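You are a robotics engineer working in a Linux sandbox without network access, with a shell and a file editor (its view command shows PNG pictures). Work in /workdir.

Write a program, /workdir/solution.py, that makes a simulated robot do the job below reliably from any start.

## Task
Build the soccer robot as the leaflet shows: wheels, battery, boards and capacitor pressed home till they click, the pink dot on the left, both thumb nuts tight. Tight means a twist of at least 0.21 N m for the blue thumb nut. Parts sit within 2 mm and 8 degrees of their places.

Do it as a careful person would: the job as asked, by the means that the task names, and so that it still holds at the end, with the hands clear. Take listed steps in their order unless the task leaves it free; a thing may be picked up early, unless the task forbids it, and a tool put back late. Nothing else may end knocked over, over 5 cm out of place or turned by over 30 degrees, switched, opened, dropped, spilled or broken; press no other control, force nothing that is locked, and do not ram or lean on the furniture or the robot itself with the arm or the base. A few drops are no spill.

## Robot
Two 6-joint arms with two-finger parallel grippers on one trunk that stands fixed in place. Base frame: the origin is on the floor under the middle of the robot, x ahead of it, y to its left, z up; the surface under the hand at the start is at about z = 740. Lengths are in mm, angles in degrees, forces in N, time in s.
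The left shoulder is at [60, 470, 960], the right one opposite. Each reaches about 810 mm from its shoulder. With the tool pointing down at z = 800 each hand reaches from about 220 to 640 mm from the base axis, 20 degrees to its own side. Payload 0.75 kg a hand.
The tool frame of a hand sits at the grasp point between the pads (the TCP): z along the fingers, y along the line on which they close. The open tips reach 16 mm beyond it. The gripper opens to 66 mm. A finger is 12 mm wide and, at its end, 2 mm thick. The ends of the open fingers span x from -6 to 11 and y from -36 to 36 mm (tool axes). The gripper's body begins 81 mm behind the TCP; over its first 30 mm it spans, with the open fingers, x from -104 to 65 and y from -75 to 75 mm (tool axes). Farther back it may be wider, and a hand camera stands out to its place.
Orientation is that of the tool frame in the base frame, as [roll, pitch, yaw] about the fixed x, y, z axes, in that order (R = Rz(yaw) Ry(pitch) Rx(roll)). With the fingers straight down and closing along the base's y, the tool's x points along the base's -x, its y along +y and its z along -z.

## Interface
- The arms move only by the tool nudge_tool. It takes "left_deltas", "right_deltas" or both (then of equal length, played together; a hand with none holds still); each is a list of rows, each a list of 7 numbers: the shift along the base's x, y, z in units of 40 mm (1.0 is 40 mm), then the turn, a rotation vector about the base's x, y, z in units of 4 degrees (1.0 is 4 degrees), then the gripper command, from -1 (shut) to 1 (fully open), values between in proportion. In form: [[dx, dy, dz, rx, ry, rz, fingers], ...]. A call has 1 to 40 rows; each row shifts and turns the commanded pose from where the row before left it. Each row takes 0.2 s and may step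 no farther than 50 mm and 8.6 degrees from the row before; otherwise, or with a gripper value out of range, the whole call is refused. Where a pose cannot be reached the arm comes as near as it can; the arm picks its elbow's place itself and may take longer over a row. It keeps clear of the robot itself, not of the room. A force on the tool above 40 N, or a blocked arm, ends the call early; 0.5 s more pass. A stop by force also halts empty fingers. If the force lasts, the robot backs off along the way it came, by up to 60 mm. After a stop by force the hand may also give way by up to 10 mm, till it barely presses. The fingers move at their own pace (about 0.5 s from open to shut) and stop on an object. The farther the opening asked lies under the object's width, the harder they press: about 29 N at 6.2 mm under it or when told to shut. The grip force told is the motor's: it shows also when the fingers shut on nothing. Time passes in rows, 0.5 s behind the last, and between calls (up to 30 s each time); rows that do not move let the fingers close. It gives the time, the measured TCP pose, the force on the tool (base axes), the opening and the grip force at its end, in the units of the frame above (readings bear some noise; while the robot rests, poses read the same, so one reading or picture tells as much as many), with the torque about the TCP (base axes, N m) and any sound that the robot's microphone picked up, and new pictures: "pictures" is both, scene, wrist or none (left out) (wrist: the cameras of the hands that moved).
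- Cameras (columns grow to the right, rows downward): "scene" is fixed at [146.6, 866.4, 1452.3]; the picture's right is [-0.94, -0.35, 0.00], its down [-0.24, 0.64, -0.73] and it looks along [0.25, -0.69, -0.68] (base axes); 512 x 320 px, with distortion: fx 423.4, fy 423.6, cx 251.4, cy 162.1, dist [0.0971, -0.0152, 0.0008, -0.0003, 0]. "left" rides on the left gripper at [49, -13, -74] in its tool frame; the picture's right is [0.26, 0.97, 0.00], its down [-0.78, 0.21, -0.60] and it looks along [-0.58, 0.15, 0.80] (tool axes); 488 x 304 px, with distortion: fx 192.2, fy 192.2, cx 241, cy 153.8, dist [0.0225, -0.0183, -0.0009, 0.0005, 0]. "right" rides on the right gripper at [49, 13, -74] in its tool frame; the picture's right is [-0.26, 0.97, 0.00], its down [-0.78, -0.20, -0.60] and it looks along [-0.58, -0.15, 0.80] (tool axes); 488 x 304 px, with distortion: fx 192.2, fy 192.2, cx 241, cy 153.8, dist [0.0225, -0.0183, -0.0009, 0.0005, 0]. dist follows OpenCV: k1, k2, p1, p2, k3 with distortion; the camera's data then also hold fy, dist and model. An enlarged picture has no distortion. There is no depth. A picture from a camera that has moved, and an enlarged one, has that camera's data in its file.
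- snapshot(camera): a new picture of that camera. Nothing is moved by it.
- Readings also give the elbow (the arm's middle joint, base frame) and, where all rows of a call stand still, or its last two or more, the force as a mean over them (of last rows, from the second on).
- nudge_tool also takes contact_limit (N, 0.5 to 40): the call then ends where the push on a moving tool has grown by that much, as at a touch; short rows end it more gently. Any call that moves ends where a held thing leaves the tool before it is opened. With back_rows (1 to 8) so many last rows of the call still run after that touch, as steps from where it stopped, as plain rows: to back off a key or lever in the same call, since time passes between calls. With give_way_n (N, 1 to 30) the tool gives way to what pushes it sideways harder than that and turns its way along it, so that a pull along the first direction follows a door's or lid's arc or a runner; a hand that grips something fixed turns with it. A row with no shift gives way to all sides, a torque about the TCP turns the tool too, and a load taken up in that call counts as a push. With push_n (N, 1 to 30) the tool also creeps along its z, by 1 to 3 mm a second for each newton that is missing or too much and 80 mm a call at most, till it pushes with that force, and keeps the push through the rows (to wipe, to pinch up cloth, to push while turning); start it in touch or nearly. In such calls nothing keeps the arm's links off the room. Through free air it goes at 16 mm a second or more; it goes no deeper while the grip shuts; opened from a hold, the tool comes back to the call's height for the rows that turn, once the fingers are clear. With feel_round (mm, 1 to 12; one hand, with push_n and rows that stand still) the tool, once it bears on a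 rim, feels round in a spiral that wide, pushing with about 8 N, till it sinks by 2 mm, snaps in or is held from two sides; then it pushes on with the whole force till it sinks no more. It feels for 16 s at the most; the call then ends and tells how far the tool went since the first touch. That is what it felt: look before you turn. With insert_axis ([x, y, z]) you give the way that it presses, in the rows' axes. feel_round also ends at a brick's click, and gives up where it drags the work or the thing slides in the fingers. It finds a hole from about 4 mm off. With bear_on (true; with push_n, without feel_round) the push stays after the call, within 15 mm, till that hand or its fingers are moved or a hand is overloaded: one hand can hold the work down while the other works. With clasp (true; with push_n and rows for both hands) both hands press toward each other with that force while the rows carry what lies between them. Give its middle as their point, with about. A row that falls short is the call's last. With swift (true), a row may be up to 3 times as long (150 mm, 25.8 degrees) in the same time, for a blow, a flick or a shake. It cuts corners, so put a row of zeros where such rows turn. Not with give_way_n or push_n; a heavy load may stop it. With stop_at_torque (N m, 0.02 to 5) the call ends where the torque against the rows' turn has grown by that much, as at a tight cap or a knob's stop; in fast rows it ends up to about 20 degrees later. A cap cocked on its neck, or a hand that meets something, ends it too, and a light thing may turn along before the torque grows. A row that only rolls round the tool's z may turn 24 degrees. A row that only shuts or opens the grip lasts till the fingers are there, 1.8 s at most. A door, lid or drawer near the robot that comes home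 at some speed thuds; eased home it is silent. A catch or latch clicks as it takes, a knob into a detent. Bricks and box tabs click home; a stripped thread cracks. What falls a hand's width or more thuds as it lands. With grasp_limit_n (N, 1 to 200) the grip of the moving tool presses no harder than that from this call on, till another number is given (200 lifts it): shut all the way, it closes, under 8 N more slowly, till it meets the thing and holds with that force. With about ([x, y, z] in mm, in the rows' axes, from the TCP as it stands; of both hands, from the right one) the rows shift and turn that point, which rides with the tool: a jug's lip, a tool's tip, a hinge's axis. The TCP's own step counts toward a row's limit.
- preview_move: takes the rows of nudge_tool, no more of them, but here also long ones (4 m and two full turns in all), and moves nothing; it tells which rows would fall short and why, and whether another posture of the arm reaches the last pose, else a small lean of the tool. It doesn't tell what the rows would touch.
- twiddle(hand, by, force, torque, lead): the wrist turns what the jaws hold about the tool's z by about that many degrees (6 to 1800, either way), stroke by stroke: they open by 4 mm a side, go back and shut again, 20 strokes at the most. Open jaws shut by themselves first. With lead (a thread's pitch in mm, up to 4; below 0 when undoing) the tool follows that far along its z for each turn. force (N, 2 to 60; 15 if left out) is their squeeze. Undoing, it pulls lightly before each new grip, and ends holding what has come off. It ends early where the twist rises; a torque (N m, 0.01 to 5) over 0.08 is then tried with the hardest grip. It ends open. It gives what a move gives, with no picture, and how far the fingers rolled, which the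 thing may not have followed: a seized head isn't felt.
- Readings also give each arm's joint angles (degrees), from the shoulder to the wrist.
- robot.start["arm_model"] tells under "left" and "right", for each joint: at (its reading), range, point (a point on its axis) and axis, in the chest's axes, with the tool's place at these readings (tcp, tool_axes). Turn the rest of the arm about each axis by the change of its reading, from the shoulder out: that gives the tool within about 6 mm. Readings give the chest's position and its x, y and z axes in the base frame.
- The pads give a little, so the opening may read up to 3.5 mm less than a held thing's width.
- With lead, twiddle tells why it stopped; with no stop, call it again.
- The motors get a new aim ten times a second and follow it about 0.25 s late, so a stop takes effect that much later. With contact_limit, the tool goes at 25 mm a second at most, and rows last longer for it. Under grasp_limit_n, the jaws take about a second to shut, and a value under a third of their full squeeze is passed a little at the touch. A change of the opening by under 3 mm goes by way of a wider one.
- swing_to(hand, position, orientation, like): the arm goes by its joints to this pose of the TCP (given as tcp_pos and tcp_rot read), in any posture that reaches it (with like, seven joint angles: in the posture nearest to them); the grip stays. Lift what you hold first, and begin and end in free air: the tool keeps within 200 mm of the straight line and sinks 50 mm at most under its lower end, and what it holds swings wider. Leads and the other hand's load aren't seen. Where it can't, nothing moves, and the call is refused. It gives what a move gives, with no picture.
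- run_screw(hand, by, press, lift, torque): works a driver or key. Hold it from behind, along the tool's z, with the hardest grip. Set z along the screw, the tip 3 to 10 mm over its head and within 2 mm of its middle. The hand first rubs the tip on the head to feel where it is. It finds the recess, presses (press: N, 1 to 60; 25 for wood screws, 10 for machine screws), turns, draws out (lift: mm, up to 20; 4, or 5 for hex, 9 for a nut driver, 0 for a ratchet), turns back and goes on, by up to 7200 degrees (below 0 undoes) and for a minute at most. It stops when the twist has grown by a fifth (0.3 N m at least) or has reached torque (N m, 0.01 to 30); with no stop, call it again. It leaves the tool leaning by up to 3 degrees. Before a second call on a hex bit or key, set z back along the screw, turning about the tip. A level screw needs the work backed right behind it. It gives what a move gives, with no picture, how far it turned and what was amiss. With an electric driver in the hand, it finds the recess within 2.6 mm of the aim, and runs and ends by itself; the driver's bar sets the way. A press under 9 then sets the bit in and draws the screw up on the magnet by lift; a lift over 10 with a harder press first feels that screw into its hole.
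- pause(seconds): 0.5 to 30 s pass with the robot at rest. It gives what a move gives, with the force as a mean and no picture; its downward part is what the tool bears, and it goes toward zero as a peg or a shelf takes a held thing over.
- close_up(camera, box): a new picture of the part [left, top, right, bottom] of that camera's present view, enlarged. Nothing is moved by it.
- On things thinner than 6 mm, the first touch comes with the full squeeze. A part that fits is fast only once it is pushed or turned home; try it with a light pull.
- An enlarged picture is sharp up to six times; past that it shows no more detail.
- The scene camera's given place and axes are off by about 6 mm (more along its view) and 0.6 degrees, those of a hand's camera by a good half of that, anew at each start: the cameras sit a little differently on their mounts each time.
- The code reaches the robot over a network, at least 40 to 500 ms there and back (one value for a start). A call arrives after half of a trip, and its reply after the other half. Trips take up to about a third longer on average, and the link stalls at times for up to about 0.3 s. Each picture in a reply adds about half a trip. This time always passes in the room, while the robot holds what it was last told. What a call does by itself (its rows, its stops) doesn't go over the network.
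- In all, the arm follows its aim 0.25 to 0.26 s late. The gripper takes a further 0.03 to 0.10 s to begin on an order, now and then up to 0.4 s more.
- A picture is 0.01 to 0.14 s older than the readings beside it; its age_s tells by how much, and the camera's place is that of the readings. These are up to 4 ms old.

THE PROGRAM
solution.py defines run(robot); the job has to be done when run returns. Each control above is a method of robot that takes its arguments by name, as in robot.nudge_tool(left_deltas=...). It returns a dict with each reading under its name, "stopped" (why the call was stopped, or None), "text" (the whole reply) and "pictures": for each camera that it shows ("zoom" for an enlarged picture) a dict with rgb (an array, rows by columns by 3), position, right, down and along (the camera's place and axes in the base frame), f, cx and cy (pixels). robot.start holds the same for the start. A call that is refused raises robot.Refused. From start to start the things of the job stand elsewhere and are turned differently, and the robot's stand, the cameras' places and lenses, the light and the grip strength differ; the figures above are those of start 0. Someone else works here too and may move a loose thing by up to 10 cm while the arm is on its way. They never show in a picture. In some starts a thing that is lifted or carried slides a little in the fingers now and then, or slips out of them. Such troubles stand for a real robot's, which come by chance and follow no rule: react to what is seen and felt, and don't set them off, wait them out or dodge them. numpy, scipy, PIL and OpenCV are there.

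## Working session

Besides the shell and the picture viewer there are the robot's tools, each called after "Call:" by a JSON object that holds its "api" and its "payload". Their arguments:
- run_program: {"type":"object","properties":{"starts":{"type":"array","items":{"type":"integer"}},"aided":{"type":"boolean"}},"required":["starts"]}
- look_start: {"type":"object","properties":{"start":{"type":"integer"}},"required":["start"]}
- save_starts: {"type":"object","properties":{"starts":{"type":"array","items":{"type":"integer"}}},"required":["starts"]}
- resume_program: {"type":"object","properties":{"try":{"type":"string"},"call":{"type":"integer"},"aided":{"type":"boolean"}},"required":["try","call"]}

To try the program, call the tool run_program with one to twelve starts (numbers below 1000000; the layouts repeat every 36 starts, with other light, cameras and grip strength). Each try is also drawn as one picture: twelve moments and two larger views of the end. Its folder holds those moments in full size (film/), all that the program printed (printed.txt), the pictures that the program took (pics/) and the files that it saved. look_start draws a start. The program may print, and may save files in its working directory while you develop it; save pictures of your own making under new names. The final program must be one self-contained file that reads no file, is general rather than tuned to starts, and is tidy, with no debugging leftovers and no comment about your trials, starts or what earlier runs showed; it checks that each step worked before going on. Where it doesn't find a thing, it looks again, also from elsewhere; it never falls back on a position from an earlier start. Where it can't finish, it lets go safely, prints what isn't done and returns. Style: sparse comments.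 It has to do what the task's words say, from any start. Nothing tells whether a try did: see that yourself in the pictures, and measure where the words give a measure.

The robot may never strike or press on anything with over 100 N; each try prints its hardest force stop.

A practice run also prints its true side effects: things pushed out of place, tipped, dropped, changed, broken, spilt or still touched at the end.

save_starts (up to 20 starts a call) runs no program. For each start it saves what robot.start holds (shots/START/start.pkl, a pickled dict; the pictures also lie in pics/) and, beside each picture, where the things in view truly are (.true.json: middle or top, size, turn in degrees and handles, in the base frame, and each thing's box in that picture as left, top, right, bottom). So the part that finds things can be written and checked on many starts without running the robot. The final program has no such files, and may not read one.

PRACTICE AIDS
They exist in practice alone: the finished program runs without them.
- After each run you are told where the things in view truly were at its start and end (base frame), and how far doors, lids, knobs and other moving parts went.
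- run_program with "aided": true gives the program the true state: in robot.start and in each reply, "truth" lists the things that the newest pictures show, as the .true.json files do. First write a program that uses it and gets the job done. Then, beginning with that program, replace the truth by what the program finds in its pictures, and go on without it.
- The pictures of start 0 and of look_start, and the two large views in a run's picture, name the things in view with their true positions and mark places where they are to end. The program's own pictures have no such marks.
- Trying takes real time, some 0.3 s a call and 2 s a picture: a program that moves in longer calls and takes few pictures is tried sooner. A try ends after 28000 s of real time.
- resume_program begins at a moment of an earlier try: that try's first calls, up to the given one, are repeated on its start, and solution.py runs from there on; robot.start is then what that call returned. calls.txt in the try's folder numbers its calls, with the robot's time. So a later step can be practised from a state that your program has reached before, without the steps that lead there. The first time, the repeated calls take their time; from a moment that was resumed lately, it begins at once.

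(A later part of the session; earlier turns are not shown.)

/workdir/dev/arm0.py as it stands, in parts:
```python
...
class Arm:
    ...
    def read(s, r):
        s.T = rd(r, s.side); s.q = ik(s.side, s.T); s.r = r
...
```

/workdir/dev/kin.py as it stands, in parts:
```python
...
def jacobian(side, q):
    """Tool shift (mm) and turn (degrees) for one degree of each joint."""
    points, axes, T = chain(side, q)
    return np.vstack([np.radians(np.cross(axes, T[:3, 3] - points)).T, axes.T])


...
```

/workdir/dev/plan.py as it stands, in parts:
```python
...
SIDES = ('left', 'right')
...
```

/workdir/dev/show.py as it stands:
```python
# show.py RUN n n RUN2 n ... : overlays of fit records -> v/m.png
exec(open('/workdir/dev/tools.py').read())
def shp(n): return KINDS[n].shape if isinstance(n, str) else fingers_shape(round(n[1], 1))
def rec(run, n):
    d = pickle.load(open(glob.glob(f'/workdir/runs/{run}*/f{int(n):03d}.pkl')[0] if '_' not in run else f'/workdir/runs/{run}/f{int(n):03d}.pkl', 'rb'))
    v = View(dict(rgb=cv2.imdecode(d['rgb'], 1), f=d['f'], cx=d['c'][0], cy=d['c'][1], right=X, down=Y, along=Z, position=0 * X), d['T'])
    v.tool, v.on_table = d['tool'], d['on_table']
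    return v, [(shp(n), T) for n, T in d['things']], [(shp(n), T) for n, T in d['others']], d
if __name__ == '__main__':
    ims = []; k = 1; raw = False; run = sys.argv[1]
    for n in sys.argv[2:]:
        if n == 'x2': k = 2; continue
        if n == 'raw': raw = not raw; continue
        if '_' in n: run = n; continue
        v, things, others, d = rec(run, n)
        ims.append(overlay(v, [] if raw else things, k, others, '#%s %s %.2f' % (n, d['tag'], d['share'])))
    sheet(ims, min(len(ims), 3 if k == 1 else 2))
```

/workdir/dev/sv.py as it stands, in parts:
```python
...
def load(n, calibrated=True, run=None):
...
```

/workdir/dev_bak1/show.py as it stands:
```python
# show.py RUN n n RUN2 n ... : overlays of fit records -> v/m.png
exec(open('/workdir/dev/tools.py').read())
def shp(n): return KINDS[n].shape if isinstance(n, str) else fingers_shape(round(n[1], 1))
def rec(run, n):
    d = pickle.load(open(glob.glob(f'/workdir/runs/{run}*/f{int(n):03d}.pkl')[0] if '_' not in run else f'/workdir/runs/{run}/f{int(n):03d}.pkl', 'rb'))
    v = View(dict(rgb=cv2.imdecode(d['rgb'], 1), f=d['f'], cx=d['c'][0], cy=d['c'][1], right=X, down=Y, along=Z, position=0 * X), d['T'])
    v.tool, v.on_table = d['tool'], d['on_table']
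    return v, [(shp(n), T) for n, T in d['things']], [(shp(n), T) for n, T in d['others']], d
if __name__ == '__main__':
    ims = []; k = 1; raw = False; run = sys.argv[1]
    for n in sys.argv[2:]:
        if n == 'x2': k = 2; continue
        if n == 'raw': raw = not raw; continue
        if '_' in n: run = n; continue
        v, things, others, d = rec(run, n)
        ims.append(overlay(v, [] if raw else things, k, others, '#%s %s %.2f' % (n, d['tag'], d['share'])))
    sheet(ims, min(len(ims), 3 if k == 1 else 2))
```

```bash
cd /workdir; cat > sm <<'EOF'
#!/bin/bash
# sm RUN: one-line story
cd /workdir; grep "WAY\|TROUBLE\|SAVED\|refound\|relocated\|studied\|HEMMED\|route" runs/$1/log.txt | awk '{ if ($2=="WAY") printf "%s:%s%s%s(%s) ", $1, substr($3,1,3), toupper(substr($4,1,1)), ($6=="True"?"":($6=="False"?"-park":"-hand")), $5; else if ($2=="SAVED") printf "[ok %s %s]\n", $3, $5; else { $1=$1; printf "\n   %s\n", substr($0,1,110) } }' | grep -v '^$' | head -${2:-45}
EOF
chmod +x sm; for n in 0 1 4; do echo "== $n"; ./sm 035_start$n 30; done
```

```text
== 0
[ok survey 122]
   226 HEMMED
226:solL(0.0) 274:solL(0.3) [ok solenoid 150]
307:motL(6.3) 322:motL(2.9) [ok motor 183]
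367:motL-hand(7.1) 394:motL-hand(7.5) 443:motR(3.1) [ok motor 245]
519:motL(8.1) 541:motL(4.0) 
   620 TROUBLE the motor does not sit in its place
620:motL(1.7) 646:motL(0.3) [ok motor 312]
678:motL-park(11.6) 719:motL(2.0) 740:motL(1.8) [ok motor 365]
783:wheL(3.9) 
   793 TROUBLE the wheel is not where it was
793:wheL(3.9) 809:wheL(1.0) [ok wheel 403]
853:wheL(4.0) 875:wheL(1.8) [ok wheel 437]
915:wheL-hand(9.8) 939:wheL-hand(9.1) 976:wheR(3.9) [ok wheel 474]
   1028 refound wheel 2 (array([553. , 296.1, 747.8]), np.float64(0.92), array([-0., 0., 1.]))
1028:wheL-hand(9.4) 1047:wheL-hand(9.1) 1081:wheR(3.9) 
   1111 TROUBLE the right arm was stopped: stopped in row 2 (right hand): it sank and bears again, or is held fro
1122:wheR(8.9) 
   1136 TROUBLE the right arm was stopped: out of reach
1140:wheR-hand(17.4) 1185:wheL-hand(7.7) 1225:wheR(2.0) 
   1234 TROUBLE the chassis is not where it was
   1257 relocated 0.7 [ 0.2 0.2 0.2 -0. -0. -1.6]
1257:wheR(7.0) 
   1274 TROUBLE the chassis is not where it was
   1290 relocated 0.7 [-0. -0.1 -0.3 -0. 0. 0. ]
1290:wheR(12.0) 
   1307 TROUBLE the chassis is not where it was
   1324 relocated 0.7 [ 0.1 0. 0.3 0. -0. 0. ]
1324:wheR(17.0) 
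   1342 TROUBLE the chassis is not where it was
== 1
[ok survey 123]
   179 HEMMED
179:solL-park(4.8) 248:solL(0.0) 258:solL(0.7) [ok solenoid 169]
288:motL(7.2) 301:motL(3.6) 
   357 TROUBLE the motor does not sit in its place
357:motL(1.8) 372:motL(1.1) [ok motor 231]
399:motL(9.4) 422:motL(3.1) [ok motor 259]
449:motR(10.4) 486:motR(3.5) [ok motor 292]
525:motL-park(13.3) 
   540 TROUBLE the motor slipped out
   557 refound motor 2 (array([336.9, 365.5, 774. ]), np.float64(0.77), array([ 0., -0., 1.]))
557:motL-park(13.3) 591:motL(3.8) 609:motL(3.2) [ok motor 370]
643:wheL(4.2) 659:wheL(2.6) [ok wheel 395]
681:wheL(5.6) 694:wheL(1.6) [ok wheel 422]
718:wheL-park(9.3) 752:wheR(4.6) 773:wheR(3.1) 
   810 TROUBLE the wheel slipped out
816:wheL-park(9.3) 857:wheR(4.6) 878:wheR(3.1) 
   960 TROUBLE the wheel is not in its place
   983 refound wheel 2 (array([452.4, -90.5, 747.8]), np.float64(0.8), array([ 0., -0., -1.])) (array([402.5, -55
983:wheL-hand(8.1) 1006:wheL-hand(6.7) 1038:wheR(1.3) 
   1127 TROUBLE the wheel is not in its place
1127:wheR-hand(7.9) 1144:wheR-hand(7.6) 1180:wheL(2.4) 
   1188 TROUBLE the chassis is not where it was
   1213 relocated 0.8 [-0.3 -0.3 0.3 -0. 0.4 -1.7]
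1213:wheL(7.0) 
   1253 TROUBLE the left arm was stopped: stopped in row 2 (left hand): it sank and bears again, or is held from 
1257:wheL(12.1) 
   1279 TROUBLE the left arm was stopped: stopped in row 2 (left hand): it sank and bears again, or is held from 
1283:wheL(3.8) 
   1290 TROUBLE the chassis is not where it was
== 4
[ok survey 172]
   257 HEMMED ('capacitor', array([456.9, 132.3, 754. ]))
257:solL(1.0) 303:solL(0.8) [ok solenoid 200]
332:motL(6.3) 348:motL(2.6) [ok motor 263]
409:motL(7.4) 423:motL(3.2) [ok motor 297]
458:motL(7.4) 476:motL(3.7) [ok motor 328]
511:motL-park(11.7) 543:motL(2.6) 556:motL(2.5) [ok motor 381]
588:wheL(4.3) 604:wheL(2.7) 
   668 TROUBLE the wheel slipped out
673:wheL(4.3) 689:wheL(2.6) 
   755 TROUBLE the wheel is not in its place
755:wheL(4.3) 770:wheL(2.6) 
   834 TROUBLE the wheel is not in its place
834:wheL(4.3) 851:wheL(2.2) 
   889 TROUBLE the wheel slipped out
   910 refound wheel 2 (array([393.3, 182.7, 747.8]), np.float64(0.91), array([ 0., -0., -1.]))
910:wheL-hand(7.1) 
   929 TROUBLE the wheel is not in the grip
```

```bash
cd /workdir; cat > tl <<'EOF'
#!/bin/bash
# tl RUN t0 t1 [drop]
cd /workdir; awk -v a=$2 -v b=$3 '$1+0>=a && $1+0<=b' runs/$1/log.txt | grep -v "${4:-xxxx}" | tr -s ' ' | sed 's/\[ /[/g; s/-0\. /0 /g; s/0\. /0 /g; s/ moved//' | cut -c1-${W:-150}
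EOF
chmod +x tl; ./tl 035_start0 541 620; echo; ./tl 035_start1 302 357 sight;  echo; ./tl 035_start4 349 409 sight
```

```text
541 #77 find 0.86 [0.7 0.4 0.1] [-0.5 0 0 ] sd 1.0 T366,320,816 E363,318,817
541 WAY motor left 4.0 True None [-0.4 -0.7 -0.6 2.2 4.6 27.6]
555 #78 sight 0.86 [-0.2 -0.2 0.5] [0 -0.1 -0.3] sd 0.21 
555 #79 find 0.85 [0 0 0.1] [0 0 0.] sd 0.57 T415,92,827 E413,93,825
557 near 10.0 [-0.3 -0.6 0 ] [-0.3 -0.1 -0.2] [-0.2 -0.6 2.6]
557 #80 sight 0.85 [0 -0.4 0.4] [0 -0.2 -0.3] sd 0.18 
557 #81 find 0.83 [0 0 0.1] [0 0 0.] sd 0.57 T415,93,818 E413,93,816
560 near 4.6 [-0.2 -0.9 0 ] [-0.1 -0.2 -0.3] [-1.3 1. 2.6]
561 near 1.0 [-0.6 0.4 0 ] [-0.1 0 -0.2] [-7.2 4.5 3. ]
562 down 15.8 [-0.8 0.5 0 0 0.3 0.1] [1.3 -0.7 1.8] 
564 down 12.7 [-0.8 0.2 0 0 0.4 0.1] [-0.5 0.5 3.2] 
565 down 12.2 [-0.6 0 0 -0.1 0.3 0.1] [-7. 6.6 6.8] 
572 #82 sight 0.79 [-0.1 -0.5 0.3] [-0.1 -0.1 -0.4] sd 0.19 
572 #83 find 0.86 [-1.1 1. 3. ] [-6.9 -4.9 -1.9] sd 5.06 T413,93,792 E411,94,791
572 after [-1.1 0.9 3. -6.9 -4.9 -1.9] [0.3 0.7 1.2 3.7 5.1 1.2]
585 #84 sight 0.77 [-0.4 -0.4 0.3] [0.2 -0.2 -0.5] sd 0.18 
585 #85 find 0.89 [0.2 0.4 1.6] [-0.9 -2.6 0.1] sd 9.33 T413,93,792 E411,95,792
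585 after [-0.9 1.4 4.6 -8.7 -6.1 -2. ] [0.5 0.7 0.6 6.2 9.3 2.2]
598 #86 sight 0.67 [0.8 -0.6 -0.1] [0.1 -0.4 -0.6] sd 0.27 
598 #87 find 0.75 [0.2 0.2 0.2] [-1.3 0.2 0.8] sd 9.14 T413,93,792 E413,95,792
598 after [-0.7 1.5 4.8 -9.5 -6.7 -1. ] [0.4 0.3 0.3 5.9 9.1 2. ]
620 #88 sight 0.75 [-0.5 -0.8 -0.5] [0.3 0.1 -0.5] sd 0.18 
620 #89 find 0.79 [0 0.1 0.1] [-0.4 0 0.4] sd 8.33 T413,93,792 E411,95,792
620 after [-0.7 1.6 4.9 -9.7 -6.9 -0.6] [0.3 0.3 0.3 5.5 8.3 2. ]
620 TROUBLE the motor does not sit in its place
620 WAY motor left 1.7 True None [-1. 0 0 8.6 0 22.5]

312 #43 find 0.80 [1.4 -1.7 0.3] [0.2 0.1 -0.1] sd 0.77 T463,93,826 E465,95,825
314 near 10.5 [0.5 -0.6 0 ] [-0.1 0 0 ] [2. 0 1.4]
314 #45 find 0.82 [0 -0.1 0.1] [0 0 -0.1] sd 0.55 T463,92,817 E465,95,816
315 near 4.9 [1. -0.2 0 ] [-0.2 -0.2 0.3] [-7.5 5.4 3.4]
316 near 1.4 [0.3 -0.2 0 ] [-0.3 -0.2 0.3] [-7.4 4.7 3.2]
317 down 15.8 [0.1 0.4 0 0.1 -0.1 0 ] [1.6 0.1 1. ] 
318 down 12.6 [0.3 0.4 0 0 0 0.1] [-6.5 6.5 2.7] 
319 down 12.3 [0 0.2 0 -0.1 0.5 0.6] [-9.5 6.3 7.5] 
324 #47 find 0.75 [-0.9 1.3 4. ] [-7.3 -5.4 -1.8] sd 5.06 T462,93,792 E464,96,791
324 after [-0.9 1.3 4. -7.4 -5.3 -1.8] [0.3 0.8 1.4 3.7 5.1 1.2]
337 #49 find 0.87 [-0.1 0.1 0.8] [-0.7 -3. 0.3] sd 8.79 T462,93,792 E464,97,792
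337 after [-1. 1.4 4.8 -9.2 -6.6 -1.9] [0.4 0.8 0.6 6.2 8.8 2.1]
348 #51 find 0.90 [0.3 0.4 0.4] [-4.3 3.4 0.5] sd 3.05 T462,93,792 E463,97,792
348 after [-0.7 1.8 5.2 -10.5 -7.5 -0.3] [0.5 0.4 0.3 2.2 3.1 1.1]
357 #53 find 0.80 [-0.4 -0.2 -0.1] [-0.3 0.7 0.1] sd 2.94 T462,93,792 E463,97,792
357 after [-1. 1.6 5.1 -10.4 -7.4 0 ] [0.4 0.3 0.3 2.1 3. 0.9]
357 TROUBLE the motor does not sit in its place
357 WAY motor left 1.8 True None [-1. 0 0 8.6 0 22.5]

356 #37 find 0.90 [0 0 -0.1] [0.1 -0.1 0.1] sd 0.53 T494,88,824 E496,94,823
358 near 10.6 [-0.8 -0.7 0 ] [-0.3 0 0 ] [-15.3 9.3 0.4]
358 #39 find 0.88 [0 -0.1 0 ] [0.1 -0.1 0.1] sd 0.54 T496,86,819 E497,93,817
359 near -0.1 [0.6 -1.4 0 ] [-0.4 -0.2 0.2] [-15.6 8.1 0.5]
361 #41 find 0.93 [0.1 0 0 ] [0 0 -0.] sd 0.54 T495,86,825 E497,92,824
362 near 11.9 [-0.5 0 0 ] [0.1 0.4 0.3] [15.9 -10.2 -4.6]
362 #43 find 0.91 [0 0 0.] [0.1 -0.1 0 ] sd 0.54 T496,86,820 E497,92,819
364 near 8.1 [-2.5 -0.7 0 ] [0.2 0.8 -0.1] [14.5 -8.7 -3.2]
365 near 4.8 [-1.9 -0.7 0 ] [0.1 0.7 -0.4] [15. -8. -2.7]
366 #45 find 0.91 [0 0 0.] [0 0 0.] sd 0.53 T496,86,824 E498,93,823
368 near 10.5 [0.9 -0.8 0 ] [-0.3 0.5 0.1] [17. -9.1 -4.9]
368 #47 find 0.90 [0 0 0.] [0.1 -0.1 0 ] sd 0.54 T494,86,819 E496,93,817
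369 near 4.8 [1. -0.6 0 ] [0 0.9 -0.3] [17.4 -9.1 -5. ]
370 near 4.6 [0 0.5 0 ] [0.3 1.3 -0.4] [15. -8.1 -4.2]
371 down 22.6 [0.1 0.5 0 0.3 1.3 -0.3] [14.7 -8.4 -4.1] 
372 down 22.7 [0.2 0.5 0 0.3 1.3 -0.3] [13.9 -8. -3.7] 
374 #49 find 0.92 [0 0 -0.] [0 0 -0.] sd 0.53 T495,86,826 E496,93,825
375 near 13.6 [-2.3 -0.3 0 ] [0.4 1.2 -0.3] [14.5 -8.5 -3.8]
375 #51 find 0.89 [0 0 0.] [0 0 0.1] sd 0.53 T497,86,822 E498,93,821
377 near 4.1 [0 -1.3 0 ] [0.1 0.8 -0.2] [15.4 -9.4 -4.3]
378 near 4.2 [-0.4 -1. 0 ] [0.1 0.9 -0.3] [6.1 -2.5 -3.7]
379 down 22.6 [-0.5 -0.8 0 0.1 1. -0.3] [-0.5 0.2 -3.3] 
380 down 22.7 [-0.8 -0.8 0 0.2 1.1 -0.3] [8.6 -4.5 -4.1] 
381 #53 find 0.83 [0.2 0.4 0.3] [-0.3 0.3 -0.1] sd 0.55 T496,87,827 E498,93,825
383 near 11.3 [-0.7 -1.6 0 ] [0 0.6 -0.2] [16.5 -8.5 -4. ]
383 #55 find 0.91 [0 0.2 0.4] [-0.2 0.2 0 ] sd 0.54 T496,88,821 E497,94,819
384 near 4.6 [-0.9 -1.6 0 ] [0 0.9 -0.4] [9. -5.9 -5.2]
385 near 4.9 [-1.2 -1. 0 ] [0.2 1. -0.3] [11.5 -5.6 -3.9]
386 #57 find 0.86 [0 0.1 0.3] [-0.1 0.1 0 ] sd 0.53 T497,86,829 E498,93,828
388 near 11.2 [-0.9 -0.5 0 ] [0.1 0.5 -0.2] [14.2 -8.3 -4. ]
388 #59 find 0.88 [0 0 0.2] [0 0 0.1] sd 0.53 T496,86,820 E497,93,819
389 near 7.5 [-0.3 0.1 0 ] [0 0.7 -0.2] [14.4 -8. -3.9]
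390 near 1.7 [0.3 -0.5 0 ] [0.2 0.8 -0.5] [14.3 -7.1 -4.6]
391 down 18.1 [0.2 0.3 0 0.2 1.2 -0.5] [14.3 -7.3 -4. ] 
392 down 16.5 [0.3 0.6 0 0.4 1.4 -0.6] [14.2 -7.6 -4.2] 
393 down 12.6 [0.6 -1. 0 0 0.1 -0.1] [-11.9 7. 0.9] 
394 down 8.7 [1. -1. 0 -0.1 -0.1 -0.2] [-9.7 6.2 1.5] 
395 down 4.2 [0.5 -0.3 0 -0.2 -0.2 -0.1] [-9.5 6.2 2. ] 
396 down 2.9 [-0.5 0.6 0 0.1 0.2 -0.1] [1.1 -0.5 4.2] 
397 down 2.7 [-0.4 0.9 0 0.2 0.2 -0.1] [2.1 0.1 5.4] 
402 #61 find 0.85 [-0.2 -0.8 -2.4] [0.9 -0.9 0.3] sd 2.36 T495,85,789 E497,92,786
402 after [-0.2 -0.8 -2.4 1. -0.9 0.3] [0.3 0.4 1.2 2.3 2.4 0.5]
409 #63 find 0.89 [0.3 0.6 3.5] [-0.3 0.4 0.6] sd 4.34 T495,85,789 E496,94,788
409 after [0.1 -0.2 1. 0.6 -0.6 0.9] [0.3 0.7 0.5 4.2 4.4 0.5]
409 SAVED motor call 263
409 WAY motor left 7.4 True None [-0.9 0 -0.5 5.9 0 32.4]
```

```bash
cd /workdir; ./tl 035_start4 409 604 'sight\|find\|near\|grip' | grep -A0 'WAY\|after\|down' | awk '{if ($2=="down") {printf "%s/%s ", $3, $NF} else print}'; ./tl 035_start4 604 668
```

```text
409 after [0.1 -0.2 1. 0.6 -0.6 0.9] [0.3 0.7 0.5 4.2 4.4 0.5]
--
409 WAY motor left 7.4 True None [-0.9 0 -0.5 5.9 0 32.4]
423 WAY motor left 3.2 True None [-0.3 -0.8 -0.5 2.9 7.2 32.1]
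13.9/1.4] 11.8/1.6] 8.7/1.1] 5.2/2.1] 3.7/7.9] 450 after [0.6 -0.7 -0.4 -1. 0.7 -0.4] [0.5 0.3 1. 2.1 2.6 0.7]
458 after [0.5 -0.9 0.4 0.7 -0.5 0.7] [0.3 0.6 0.4 3.3 4.9 0.6]
--
458 WAY motor left 7.4 True None [-0.9 0 -0.5 5.9 0 32.4]
476 WAY motor left 3.7 True None [-0.2 0.8 -0.5 0.8 -6.5 31.3]
16.0/2.5] 12.4/2.9] 8.4/1.5] 4.5/2.9] 1.2/] 0.3/] 500 after [0.1 -0.1 -1. 0.9 0.7 -0.7] [0.3 0.5 1.1 2.1 2.6 0.6]
511 after [0.3 0.5 1.2 0.7 0.5 -1. ] [0.4 0.7 0.6 3.5 5. 1. ]
--
511 WAY motor left 11.7 False None [-0.8 0 -0.6 4.7 0 33.3]
4.3/2.8] -0.8/3.1] -1.4/8.5] 543 WAY motor left 2.6 True None [0.9 0 0.3 -9.1 0 25.4]
556 WAY motor left 2.5 True None [0.3 -0.9 0.3 -1.9 8.1 25.7]
14.0/2.9] 11.9/] 9.8/3.2] 8.2/2.7] 6.3/3.1] 4.0/1.4] 1.5/2.4] 0.3/3.4] -0.3/4.2] -0.4/5.8] 583 after [0.3 0.3 0.5 1.1 1.1 -0.3] [0.7 0.8 1.1 2.2 2.3 0.5]
588 after [0.3 0 0.9 0.4 0.4 -0.8] [0.3 0.7 0.5 4.2 4.4 0.6]
--
588 WAY wheel left 4.3 True None [0.6 0 -0.8 -9.8 0 16. ]
604 WAY wheel left 2.7 True None [0.3 0.5 -0.8 -4.7 -9.3 15.4]
604 #107 find 0.88 [-0.8 0.2 1. ] [0.1 0.5 1.1] sd 0.37 T288,201,793 E287,205,793
604 WAY wheel left 2.7 True None [0.3 0.5 -0.8 -4.7 -9.3 15.4]
613 #108 sight 0.82 [0.2 -0.3 0.7] [-0.1 0.2 -0.2] sd 0.75 
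613 #109 find 0.82 [-0.2 -0.1 -0.1] [-0.1 -0.1 0.2] sd 0.53 T380,141,787 E380,146,788
614 near 11.0 [-0.1 -0.1 0.5] [0 0.4 -0.1] [-4. 3. 5.]
614 #110 sight 0.81 [0.4 -1.2 0.5] [0 0.2 -0.7] sd 0.67 
614 #111 find 0.85 [-0.1 0 0 ] [0 -0.1 0 ] sd 0.54 T384,134,787 E385,139,788
616 near 4.2 [0.7 0.5 0.3] [-0.2 0 0.2] [-5.8 2.5 4.5]
617 near 0.1 [-0.8 -0.6 -0.2] [0.1 -0.1 -0.1] [-5.4 3.5 4.7]
618 down 9.8 [-0.4 -0.3 1.6 -0.6 -0.1 0.5] [-11. 12.8 7.9] 
619 down 9.4 [-0.2 -0.1 2.3 -0.5 0 0.6] [-10.1 12.8 7.3] 
619 #112 sight 0.74 [0.4 -1.7 0.2] [0.1 0.2 -1.3] sd 0.48 
619 #113 find 0.79 [-0.2 -0.1 -0.1] [-0.3 -0.1 0.4] sd 0.56 T392,125,785 E393,130,786
619 left 9.7 [0.5 0.4 2.3 0 0 -0.4] [-10.1 12.8 7.3] 
636 ~ the left tool went since the first touch: [0.9, 0.0, 2.9]
636 #114 sight 0.83 [0.8 -2. 0.3] [0.1 0.3 -1.1] sd 0.48 
636 #115 find 0.75 [-0.1 0.1 0 ] [-1.2 -0.8 1.7] sd 0.83 T393,125,788 E393,130,789
636 left 10.0 [-0.4 -0.3 -0.6 0.4 0.3 -1.5] [-7.2 10 -2.2] 
640 #116 sight 0.78 [0.5 -1. 0.3] [-0.1 0.1 -0.2] sd 0.52 
640 #117 find 0.79 [0 0.2 0.1] [-0.4 -0.3 0.5] sd 0.5 T391,136,805 E391,142,805
642 near 10.6 [-0.6 -0.5 -0.2] [-0.1 0.3 0.1] [-5.8 3.3 4.8]
642 #118 sight 0.82 [0.6 -1.1 0.1] [-0.1 0.1 -0.2] sd 0.56 
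642 #119 find 0.83 [0 -0.1 0 ] [-0.3 -0.3 0.5] sd 0.52 T386,133,787 E386,139,788
644 near 4.8 [0.6 0.4 -0.4] [0.1 0.3 0 ] [-5.8 2.9 3.2]
645 near 1.2 [-0.2 -0.1 0.9] [0 0.2 0 ] [-5.7 3. 3.9]
646 down 9.1 [-0.2 -0.1 1.1 -0.2 0.2 0.3] [-9.3 6.7 4.7] 
647 down 9.4 [0.3 0.2 3.6 -0.4 -0.1 0.4] [-10.3 10.1 5.2] 
648 down 9.4 [0.5 0.3 3.9 -0.4 -0.1 0.5] [-9.9 8.7 3.8] 
648 #120 sight 0.84 [1. -1.7 0.4] [-0.2 0.1 -0.4] sd 0.48 
648 #121 find 0.78 [0 -0.1 0 ] [-0.4 -0.2 0.5] sd 0.52 T391,123,783 E392,129,783
648 left 10.0 [0.6 0.4 4. 0 0 -0.2] [-9.9 8.7 3.8] 
665 ~ the left tool went since the first touch: [3.6, -0.8, 2.3]
665 #122 sight 0.78 [0.8 -1.8 0.6] [-0.2 0.1 -1. ] sd 0.46 
665 #123 find 0.33 [0.1 -0.1 0.1] [0 0 0.] sd 0.63 T395,122,786 E395,128,786
665 #124 find 0.39 [-2.6 -1.7 -1.2] [-5.9 5.2 2.5] sd 1.29 T395,122,786 E392,126,785
665 #125 find 0.37 [-0.4 -2.4 -0.2] [2.9 -6.2 -0.1] sd 1.64 T395,122,786 E395,125,786
665 #126 find 0.84 [0.9 -0.7 0.1] [-6.9 -5. 8.8] sd 0.5 T395,122,786 E396,127,786
665 left 5.4 [-2.6 -1.9 -0.5 11.5 7.9 -16.7] [-10.3 9.9 -2.1] 
668 ~ stopped in row 4 (left hand): the held thing left the tool; the commanded pose is now the measured one
668 push 6 [-15. 14.8 -30.5 10.4 6. -9.2] [3.9 -0.5 1.8] stopped in row 4 (left hand): the held thing left the tool; the commanded pose is now the mea
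668 TROUBLE the wheel slipped out
```

```bash
cd /workdir; for r in "0 809 853" "0 875 915" "0 976 1028" "0 1081 1111" "1 659 681" "1 694 718" "1 773 810"; do set -- $r; echo "== $r"; W=120 ./tl 035_start$1 $2 $3 'sight\|find\|grip\|refound\|SAVED' | grep -v 'near [0-9][0-9]\|near [3-9]\.' ; done
```

```text
== 0 809 853
809 WAY wheel left 1.0 True None [-0.2 -0.6 -0.8 1.9 5.2 18.6]
837 near 2.3 [-0.5 -0.4 0.1] [-1.2 0.4 -0.7] [-0.9 1.1 -5.5]
838 down 10.6 [0.4 0.3 0.5 -1.8 0.4 -0.6] [-2.9 1.7 -5.9] 
840 down 7.7 [-0.1 -0.1 -0.3 -0.4 0.3 0 ] [-6.9 2.1 4.9] 
841 down 4.7 [0.2 0.1 -0.7 -0.2 0.3 0 ] [-5.6 3.9 3.7] 
842 down 1.8 [0.7 0.5 -0.3 -0.2 0.3 0.1] [-5.6 2.9 4. ] 
844 ~ heard: snap
844 down 0.4 [0.3 0.2 0 -0.1 0.1 -0.1] [-6.9 6.1 7.2] heard: snap
845 down 0.3 [0.2 0.2 0.1 -0.1 0.1 0 ] [-6.8 8.2 6.9] heard: snap
846 down 0.3 [0.3 0.2 0.1 -0.1 0.1 0.1] [-8.9 7.4 8.4] heard: snap
853 after [-0.2 -0.4 0.3 0.2 0.2 -1.3] [0.3 0.5 0.4 0.4 0.3 0.4]
853 WAY wheel left 4.0 True None [-0.6 0 -0.8 5.2 0 19.8]
== 0 875 915
875 WAY wheel left 1.8 True None [-0.5 -0.4 -0.8 4. 3.3 18. ]
892 near 2.0 [0 0 1.5] [-0.2 0 -0.1] [13. -4.4 -7.8]
901 near 1.3 [0.1 -0.1 -0.5] [0.1 0 0.1] [12.6 -3.8 -8.2]
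902 down 9.4 [-0.5 0.5 -0.3 0.1 0 0 ] [12.9 -3.4 -7.2] 
904 down 6.0 [-0.3 0.3 -0.3 0.1 0 0.1] [13.5 -5. -7.5] 
905 down 2.7 [-0.6 0.6 -0.3 0.1 0 0.1] [13.5 -4.1 -7.4] 
906 down 1.3 [-0.2 0.2 -0.2 0.1 0.1 -0.1] [12.4 -4.1 -6.5] 
908 down 1.4 [-0.6 0.6 -0.2 0 0.4 -0.3] [12.5 -3.5 -7.8] 
909 ~ heard: snap
909 down 0.7 [0.2 -0.2 -0.8 -0.1 0.2 -0.2] [3.9 -1.1 -5.6] heard: snap
915 after [0.1 -0.3 0.5 -0.7 0.7 0.2] [0.3 0.4 0.4 0.4 0.4 0.4]
915 WAY wheel left 9.8 None right [-0.2 0 -1. 5. 0 19.9]
== 0 976 1028
976 WAY wheel right 3.9 True None [-0.6 -0.8 0 5.6 7.9 5.7]
990 near 0.9 [-0.1 0.1 0 ] [-0.2 0.1 0.2] [-9.1 -12.2 1.1]
992 down 6.5 [-0.1 0.1 0.5 -0.1 0 0.2] [-9.7 -11.7 1.3] 
993 down 2.7 [-0.3 0.2 0.1 -0.1 0 0.2] [-10.4 -11.7 1.1] 
994 down 0.4 [0.2 -0.1 0.6 0.1 -0.1 0.2] [-11.7 -14.7 2.6] 
996 ~ heard: snap
996 down -0.3 [0.3 -0.2 0.5 0.4 -0.2 -0.1] [-12.7 -15.2 2.3] heard: snap
1003 after [-0.2 0.4 0.1 0.6 -0.4 0 ] [0.3 0.3 0.6 0.4 0.4 0.4]
1028 WAY wheel left 9.4 None right [0 0 -1. 3. 0 18.1]
== 0 1081 1111
1081 WAY wheel right 3.9 True None [-1. 0 0 10.3 0.1 6. ]
1098 near 2.3 [-0.5 -0.5 -0.6] [0.1 -0.4 0.1] [-14.9 -12.8 0.6]
1099 down 10.2 [-0.3 -0.3 -0.2 0.5 -0.1 0.1] [-9.4 -10.6 1.2] 
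1101 down 8.8 [-0.2 -0.2 -0.2 0.5 -0.2 0.2] [-6.6 -8.4 0.9] 
1102 down 8.6 [-0.3 -0.3 -0.1 0.5 -0.3 0.2] [-6. -7.1 1.5] 
1103 down 8.6 [-0.3 -0.3 0.1 0.5 -0.3 0.2] [-5.2 -8.2 1.3] 
1103 left 8.7 [-0.3 -0.3 0.2 0 0 0.2] [-5.2 -8.2 1.3] 
1111 ~ the right tool went since the first touch: [-1.8, 1.0, -0.2] | heard: snap | stopped in row 2 (right hand): it sa
1111 TROUBLE the right arm was stopped: stopped in row 2 (right hand): it sank and bears again, or is held from two side
== 1 659 681
659 WAY wheel left 2.6 True None [0.5 0.3 -0.8 -8.3 -5.2 15.9]
673 near 0.2 [-0.2 -0.1 -0.9] [0 0 0.1] [-5.9 4.9 4.1]
674 down 6.1 [-0.7 -0.5 -0.5 -0.1 0 0.1] [-7.8 5.3 4.9] 
675 down 1.6 [-0.5 -0.4 -0.6 0 0.1 0.1] [-7.1 5. 4.8] 
676 ~ heard: snap
676 down -1.5 [-0.2 -0.1 -0.5 0 0.1 0.1] [-9.5 9.4 8.3] heard: snap
681 after [0.3 -1.9 0.1 -1.3 -0.9 0.5] [0.3 0.5 0.4 0.6 0.4 0.5]
681 WAY wheel left 5.6 True None [0.8 0 -0.6 -7. 0 18.8]
== 1 694 718
694 WAY wheel left 1.6 True None [0.3 -0.7 -0.6 -2.5 5.4 18.4]
706 near 0.4 [-0.1 0.1 -0.3] [0.2 -0.1 0.4] [16.7 -4.9 -8.2]
707 down 5.9 [0.3 -0.3 -0.3 0 0.2 0.1] [15.3 -3.9 -8.1] 
708 down 2.1 [0 0 -0.2 -0.1 0.2 0 ] [10.6 -3.7 -6.3] 
709 down 1.0 [-0.1 0.1 -0.4 0 0.1 0 ] [15.4 -4.3 -8.2] 
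710 down 0.9 [-0.1 0.1 -0.6 0 0.1 0 ] [15.7 -3.1 -8. ] 
711 down 0.8 [-0.1 0.1 -0.8 0 0.1 0 ] [14.7 -3. -6.8] 
711 left 0.8 [-0.2 0.1 -0.3 0 0 0.3] [14.7 -3. -6.8] 
712 ~ heard: snap
712 push 6 [0.8 0.2 0.6 0.3 -0.6 -0.1] [13. 1.1 2.6] heard: snap None
718 after [0 -1.1 0 -0.4 0.4 0.4] [0.3 0.4 0.4 0.4 0.4 0.4]
718 WAY wheel left 9.3 False None [0 0 -1. -3. 0 18.1]
== 1 773 810
773 WAY wheel right 3.1 True None [-0.2 0.6 -0.8 2.6 -7.8 15.3]
787 near 1.3 [0.2 -0.1 -0.1] [-0.1 0 -0.1] [-4.6 -6.4 3.4]
788 down 9.2 [-1.1 0.7 0.7 -0.1 -0.2 0.2] [-10.3 -12.8 7.1] 
789 down 8.8 [-1.7 1.1 1.1 -0.2 -0.4 1. ] [-14.5 -19.8 10.3] 
790 down 8.6 [-2. 1.4 3.6 0.1 -0.5 0.8] [-11.5 -13.3 6.4] 
790 left 9.1 [-1.7 1.1 3.2 0.1 -0.1 0.8] [-11.5 -13.3 6.4] 
807 ~ the right tool went since the first touch: [5.6, 2.5, -1.8]
807 left 3.6 [-2.8 1.9 3.7 -10.4 7.3 -17.4] [-4. -10.2 -0.5] 
810 ~ stopped in row 5 (right hand): the force on the tool passed its limit at 40 N (the readings are from after the sto
810 push 6 [0.5 -7.1 -20.2 -0.1 1.7 -2. ] [0 3.6 -2.5] stopped in row 5 (right hand): the force on the tool passed its l
810 TROUBLE the wheel slipped out
```

```bash
cd /workdir; for n in 2 3 5; do echo "== $n"; ./sm 035_start$n 22; done
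```

```text
== 2
[ok survey 121]
   169 HEMMED
169:solL(2.5) 205:solL(1.5) [ok solenoid 148]
232:motR(6.3) 256:motR(2.8) [ok motor 177]
296:motR(6.7) 322:motR(2.5) [ok motor 223]
377:motL-hand(6.6) 397:motL-hand(6.6) 431:motR(0.5) [ok motor 265]
469:motL-hand(8.1) 489:motL-hand(7.4) 522:motR(0.5) [ok motor 308]
562:wheR(4.2) 588:wheR(1.7) [ok wheel 339]
616:wheL(4.3) 637:wheL(3.3) 
   666 TROUBLE the wheel slipped out
672:wheL(4.3) 686:wheL(2.7) 
   723 TROUBLE the wheel slipped out
729:wheL(4.3) 744:wheL(2.7) 
   759 TROUBLE the left arm was stopped: stopped in row 14 (left hand): the force on the tool passed its limit at
762:wheL-park(9.2) 788:wheL(4.3) 804:wheL(1.2) 
   829 TROUBLE the left arm was stopped: stopped in row 3 (left hand): the force on the tool passed its limit at 
833:wheL-park(9.4) 861:wheL(4.3) 872:wheL(1.2) 
   893 TROUBLE the wheel slipped out
   916 refound wheel 2 (array([383.3, 44.3, 747.8]), np.float64(0.9), array([ 0., -0., -1.]))
916:wheL-hand(7.8) 937:wheL-hand(7.4) 974:wheR(2.0) 
   1020 TROUBLE the right arm was stopped: stopped in row 2 (right hand): it sank and bears again, or is held fro
1029:wheR(8.0) 
== 3
[ok survey 122]
   181 HEMMED
181:solL(0.1) 231:solL(0.1) [ok solenoid 149]
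257:motL(7.2) 275:motL(4.0) [ok motor 176]
307:motL(10.3) 337:motL(2.8) [ok motor 210]
371:motL-hand(10.6) 392:motL-hand(9.5) 428:motR(3.9) [ok motor 260]
476:motL-park(20.5) 526:motL(6.3) 541:motL(2.3) [ok motor 318]
581:wheL(3.9) 599:wheL(1.0) 
   673 TROUBLE the chassis is not where it was
   694 relocated 0.5 [ 1.2 -7. 6.1 4.9 0.2 -14.8]
   702 relocated 0.4 [ 4.5 -2.9 1.3 4.2 2. -10.8]
   710 relocated 0.6 [ 3.6 -7.6 7.2 3.9 1.6 -13.5]
710:wheL(3.6) 
   723 TROUBLE the chassis is not where it was
   739 relocated 0.8 [-2.1 -1.5 -1.9 3.3 -2.5 -0.2]
739:wheL(8.7) 
   759 TROUBLE the chassis is not where it was
   774 relocated 0.8 [ 0.2 -0.4 -0.2 -0.1 0. -0.1]
774:wheL-hand(13.3) 
   774 route left -7.1 250 29
   774 TROUBLE no free way for the left arm
774:wheL-hand(13.3) 
== 5
[ok survey 173]
   324 HEMMED ('spacer', array([453.5, -14.3, 760. ]))
324:spaR-park(4.1) 389:solL-park(12.3) 438:solL(0.1) 451:solL(0.7) [ok solenoid 252]
526:motL(6.3) 542:motL(2.9) [ok motor 280]
583:motL(9.6) 603:motL(3.2) [ok motor 318]
651:motL(11.8) 677:motL(4.0) 
   677 route left -0.7 250 22
[ok motor 346]
711:motL-park(15.4) 756:motL(6.6) 774:motL(2.3) 
   846 TROUBLE the motor does not sit in its place
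846:motL(12.6) 
   872 TROUBLE the motor is not where it was
   955 refound motor 4 (array([601.8, 49.1, 789.2]), np.float64(0.63), array([-1., -0., -0.]))
955:motL(8.4) 
   994 TROUBLE the motor is not where it was
   1190 refound motor 7 (array([584.2, 143.5, 807. ]), np.float64(0.53), array([-1., 0., -0.]))
   1262 studied motor 3 0.00 0.00 [0. 0. 0. 0. 0. 0.]
   1262 TROUBLE the motor is not where it was
   1443 refound motor 6 (array([601.9, 49.2, 789.3]), np.float64(0.58), array([-1., -0., -0.]))
   1507 studied motor 3 0.00 0.00 [0. 0. 0. 0. 0. 0.]
   1507 TROUBLE the motor is not where it was
   1584 refound motor 4 (array([601.5, 48.9, 789.6]), np.float64(0.6), array([-1., -0., -0.]))
```

```bash
cd /workdir; W=130 ./tl 035_start2 637 666 'sight'; echo; W=130 ./tl 035_start3 600 673 'sight\|find'; echo;  W=130 ./tl 035_start5 775 872 'sight'
```

```text
637 #106 find 0.88 [0.8 0.7 1.3] [-0.7 -0.7 0.4] sd 0.46 T599,257,793 E596,253,793
637 WAY wheel left 3.3 True None [0.5 0.4 -0.8 -8.3 -6.3 14.8]
646 #108 find 0.85 [-0.1 -0.1 0 ] [0 -0.1 0.1] sd 0.53 T380,41,787 E375,37,787
648 near 11.8 [-0.1 -0.1 0.8] [-0.1 0.3 -0.3] [-6.3 4.8 3.9]
648 #110 find 0.85 [0 0 0.1] [0 -0.1 0.1] sd 0.53 T385,34,786 E380,30,786
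650 near 5.2 [-0.4 -0.3 0.7] [-0.2 0.5 -0.2] [-6.5 6.9 3.5]
651 near 1.0 [0.2 0.2 0.3] [-0.1 0.4 -0.2] [-7.6 6.2 4.6]
652 down 9.7 [0.3 0.2 1.2 -0.4 0.3 0.4] [-10.3 11.1 6.8] 
653 down 9.0 [1.2 0.8 2.8 -0.5 -0.2 0.4] [-11.6 14.5 7.7] 
654 down 8.4 [1.4 0.9 3.7 -0.6 -0.1 0.7] [-13.1 13.7 7.2] 
654 #112 find 0.74 [-0.3 -0.2 -0.4] [-1.9 -0.8 2.3] sd 0.9 T391,23,783 E386,18,783
654 left 9.4 [1.7 1.2 4.1 1.2 0.8 -1.7] [-13.1 13.7 7.2] 
666 ~ the left tool went since the first touch: [7.7, -7.4, 7.8] | stopped in row 2 (left hand): the held thing left the tool; the
666 TROUBLE the wheel slipped out

609 near 12.3 [1.5 1. 0.5] [-0.2 0.1 0 ] [-6.8 2.7 3.3]
611 near 6.2 [1.3 0.9 0.3] [-0.1 0 0.3] [-7. 4.4 4.2]
612 near 2.4 [1. 0.7 0.1] [-0.1 0 0.4] [-6.9 3.7 3.7]
613 down 11.4 [0.7 0.5 1.1 -0.3 0 0.4] [-9.9 8.5 5.9] 
614 down 10.8 [0.4 0.3 2.2 -0.3 -0.1 0.2] [-11.6 12.5 7.8] 
614 left 10.8 [0.5 0.4 2.7 -0.1 0 0.1] [-11.6 12.5 7.8] 
631 ~ the left tool went since the first touch: [4.4, -2.6, 3.8]
631 left 7.6 [-3.1 -2.2 -3.9 16.4 11. -6.9] [-7.7 10.8 2.3] 
639 near 10.9 [0.1 0 1.1] [0 0.1 0 ] [-7.7 5.2 2.4]
641 near 5.0 [-0.4 -0.3 0.4] [0.1 0.4 0 ] [-8.9 4.4 2.2]
642 near 0.9 [-0.8 -0.6 -0.8] [0.1 0.4 -0.1] [-8.8 4.1 2.7]
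643 down 10.4 [-0.1 -0.1 2.7 -0.4 -0.3 0.2] [-12.5 9. 2.7] 
644 down 10.8 [-0.2 -0.2 4. -0.6 -0.6 0.2] [-14.1 11. 3.2] 
644 left 11.0 [-0.7 -0.5 3.7 -0.3 -0.2 0.1] [-14.1 11. 3.2] 
661 ~ the left tool went since the first touch: [4.2, -4.0, 1.6]
661 left 5.3 [-2.7 -1.9 0.8 14. 9.8 -7.4] [-9.2 6.8 0.3] 
664 push 6 [-18.8 19.2 -46. 4.5 4.4 -0.8] [-11.8 8.7 0.7] None
665 push 9 [-19.8 20.5 -46.8 4.3 4.8 -0.7] [-9.8 6.9 0.5] None
667 push 12 [-20.3 20.9 -46.7 4.3 4.7 -1.4] [-3.1 4.3 2.9] None
668 push 15 [-21.2 21.5 -46.9 4.3 4.8 -1.7] [-5.8 6.3 2.6] None
669 push 18 [-21.8 21.5 -47.1 4.5 4.9 -1.8] [-3.6 6.9 4.2] None
670 push 21 [-22.1 22. -47.5 4.5 4.8 -2.3] [-20.5 17.9 -1.3] None
672 push 24 [-22.6 22.3 -47.5 4.5 4.8 -2.5] [-9.3 12.6 2.8] None
673 TROUBLE the chassis is not where it was

786 #97 find 0.93 [0.1 -0.1 -0.3] [-0.1 -0.1 0 ] sd 0.35 T594,48,822 E600,52,821
789 near 13.7 [-1.5 -0.2 0 ] [0.2 0.4 0 ] [-2.7 2.6 2.2]
789 #99 find 0.91 [0 -0.1 -0.1] [0 0 -0.] sd 0.36 T595,45,820 E601,48,819
791 near 0.1 [1.3 -2.9 0 ] [-0.6 -0.4 0.2] [-17.7 12.3 0.7]
793 #101 find 0.92 [0 0 -0.] [0 0 -0.] sd 0.35 T595,46,827 E601,49,826
795 near 16.3 [-2.2 -0.1 0 ] [0.1 0.4 0 ] [17.3 -9.7 -1.5]
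795 #103 find 0.91 [0 0 -0.] [0 0 -0.] sd 0.36 T595,45,823 E601,48,822
798 near 9.6 [-1.9 0.4 0 ] [0.2 0.9 0 ] [18.1 -8.7 -2.9]
800 near 3.5 [0.1 0.4 0 ] [0.3 0.8 0 ] [5.5 -2.8 -3.4]
801 down 18.3 [1.1 -0.2 0 0.3 0.7 -0.2] [18.9 -11.8 -4.7] 
802 down 15.3 [0.2 -0.3 0 0.4 1.1 -0.1] [20.6 -11.8 -3.8] 
804 down 14.8 [-0.3 -0.3 0 0.5 1.3 -0.5] [18.1 -11.2 -2.4] 
805 down 14.7 [-0.4 -0.2 0 0.6 1.4 -0.6] [19.5 -10.7 -3.5] 
811 #105 find 0.44 [0.1 -0.5 1.4] [-0.7 -0.7 0.9] sd 2.27 T595,42,792 E599,48,789
818 #107 find 0.45 [-0.5 -0.2 -2.8] [0.2 0.1 0.7] sd 4.42 T595,42,792 E599,49,785
828 #109 find 0.37 [0 0.4 -0.8] [0.3 0.3 0 ] sd 2.26 T595,42,792 E600,49,787
846 #111 find 0.53 [-1.1 -0.2 -2.2] [-1.9 -1.8 -2.2] sd 4.49 T595,42,792 E598,49,786
846 after [-1.1 -0.2 -2.2 -1.8 -1.9 -2.2] [0.5 2.5 1. 4.1 4.5 1.8]
846 TROUBLE the motor does not sit in its place
846 WAY motor left 12.6 True None [-0.9 0 0.5 9. 0 16.9]
872 #112 find 0.39 [0.7 -2.9 4. ] [2.1 2.1 0.9] sd 2.91 T595,42,792 E600,47,789
872 TROUBLE the motor is not where it was
```

```bash
cd /workdir; ./py dev/show.py 035_start2 109 110 035_start4 118 119 raw 119 035_start2 110
```

```text
(no output)
```

View /workdir/v/m.png

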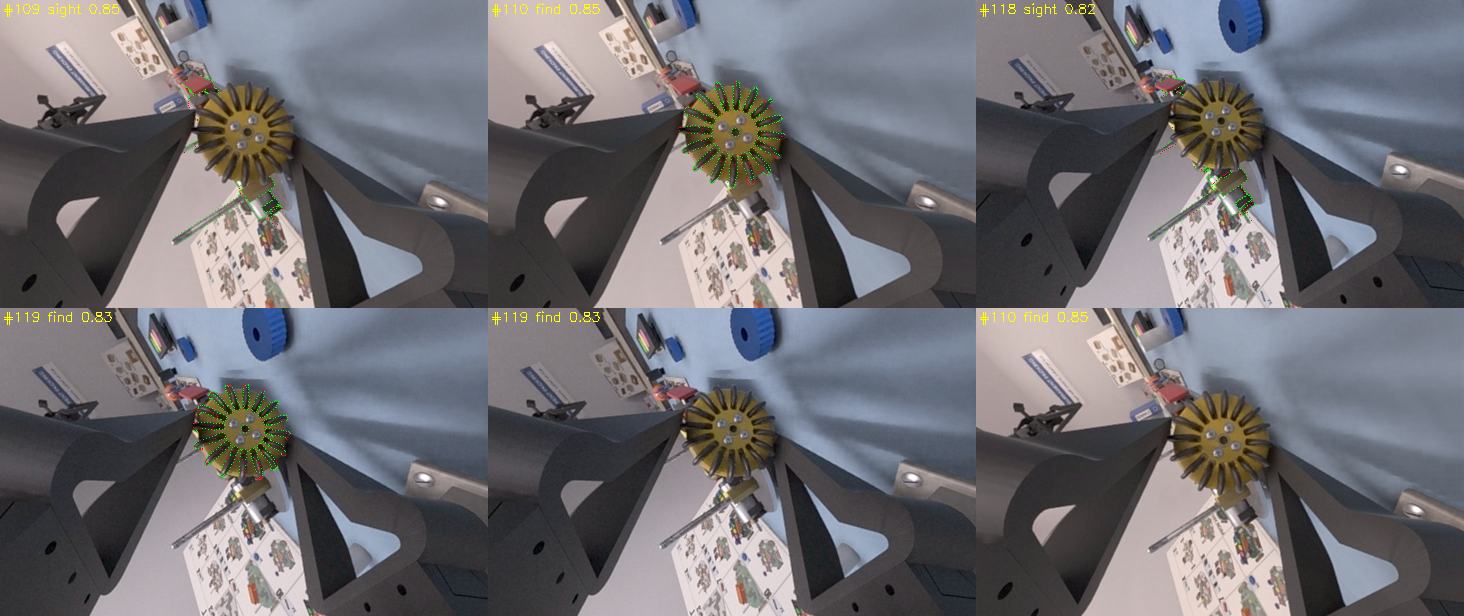

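```bash
cd /workdir; cat > dev/x.py <<'EOF'
exec(open('dev/tools.py').read())
same = [[] for _ in range(6)]; rev = [[] for _ in range(6)]; stay = [[] for _ in range(6)]; TQ = [[] for _ in range(6)]
for f in sorted(glob.glob('runs/0[23]*/rows.pkl')):
    R = pickle.load(open(f, 'rb'))
    for side in SIDES:
        r = [x for x in R if x[1] == side]
        # cmd stored in a row is the one before the call; the next row holds this call's command
        C = np.array([x[2] for x in r[1:]]); Q = np.array([x[3] for x in r[:-1]]); F = np.array([x[4] for x in r[:-1]])
        L = C - Q; dQ = np.diff(Q, axis=0); dC = np.diff(C, axis=0)
        for k in range(1, len(dQ)):
            if np.abs(dQ[k]).max() > 2.5 or np.abs(L[k + 1]).max() > 4 or abs(F[k + 1, 2]) > 4.5 or np.abs(dQ[k]).max() < .05: continue
            J = jacobian(side, Q[k + 1]); tau = J[:3].T @ F[k + 1, :3] * 57.3 / 1000 + J[3:].T @ F[k + 1, 3:]
            for j in range(6):
                if abs(dQ[k, j]) > .06 and dQ[k, j] * dC[k, j] > 0:
                    TQ[j].append((np.sign(dQ[k, j]), tau[j], L[k + 1, j]))
                    if dQ[k, j] * dQ[k - 1, j] > 0 and abs(dQ[k - 1, j]) > .06: same[j].append(L[k + 1, j] - L[k, j])
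                if abs(dC[k, j]) < .02: stay[j].append(dQ[k, j])
for j in range(6):
    s = np.array(same[j]); t = np.array(TQ[j]); u = np.array(stay[j])
    print('J%d' % (j + 1), len(s), 'same-dir lead change: median abs %.3f  90%% %.3f' % (np.median(np.abs(s)), np.percentile(np.abs(s), 90)), '| stay', len(u), np.percentile(np.abs(u), [50, 90]).round(3),
          '| up tau,lead', np.median(t[t[:, 0] > 0, 1:], 0), t[t[:, 0] > 0, 1:].std(0), 'down', np.median(t[t[:, 0] < 0, 1:], 0), t[t[:, 0] < 0, 1:].std(0))
EOF
./py dev/x.py
```

```text
J1 42 same-dir lead change: median abs 0.085  90% 16.994 | stay 299 [0.02 0.07] | up tau,lead [-0.1   0.07] [0.54 0.14] down [ 0.26 -0.13] [1.25 0.3 ]
J2 212 same-dir lead change: median abs 0.097  90% 0.285 | stay 199 [0.04 0.09] | up tau,lead [-0.82 -0.37] [1.17 0.3 ] down [-0.79 -3.06] [1.22 0.99]
J3 129 same-dir lead change: median abs 0.164  90% 0.682 | stay 213 [0.06 0.16] | up tau,lead [-1.2  -0.06] [1.58 0.57] down [ 2.28 -0.56] [1.49 0.6 ]
J4 105 same-dir lead change: median abs 0.165  90% 0.504 | stay 236 [0.04 0.2 ] | up tau,lead [0.05 0.04] [0.24 0.26] down [ 0.   -0.16] [0.23 0.42]
J5 195 same-dir lead change: median abs 0.184  90% 0.513 | stay 196 [0.07 0.24] | up tau,lead [0.95 0.02] [1.85 0.79] down [-0.04 -0.19] [1.56 0.38]
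J6 133 same-dir lead change: median abs 0.166  90% 0.477 | stay 235 [0.06 0.21] | up tau,lead [-0.    0.22] [0.03 0.48] down [-0.   -0.11] [0.03 0.64]
```

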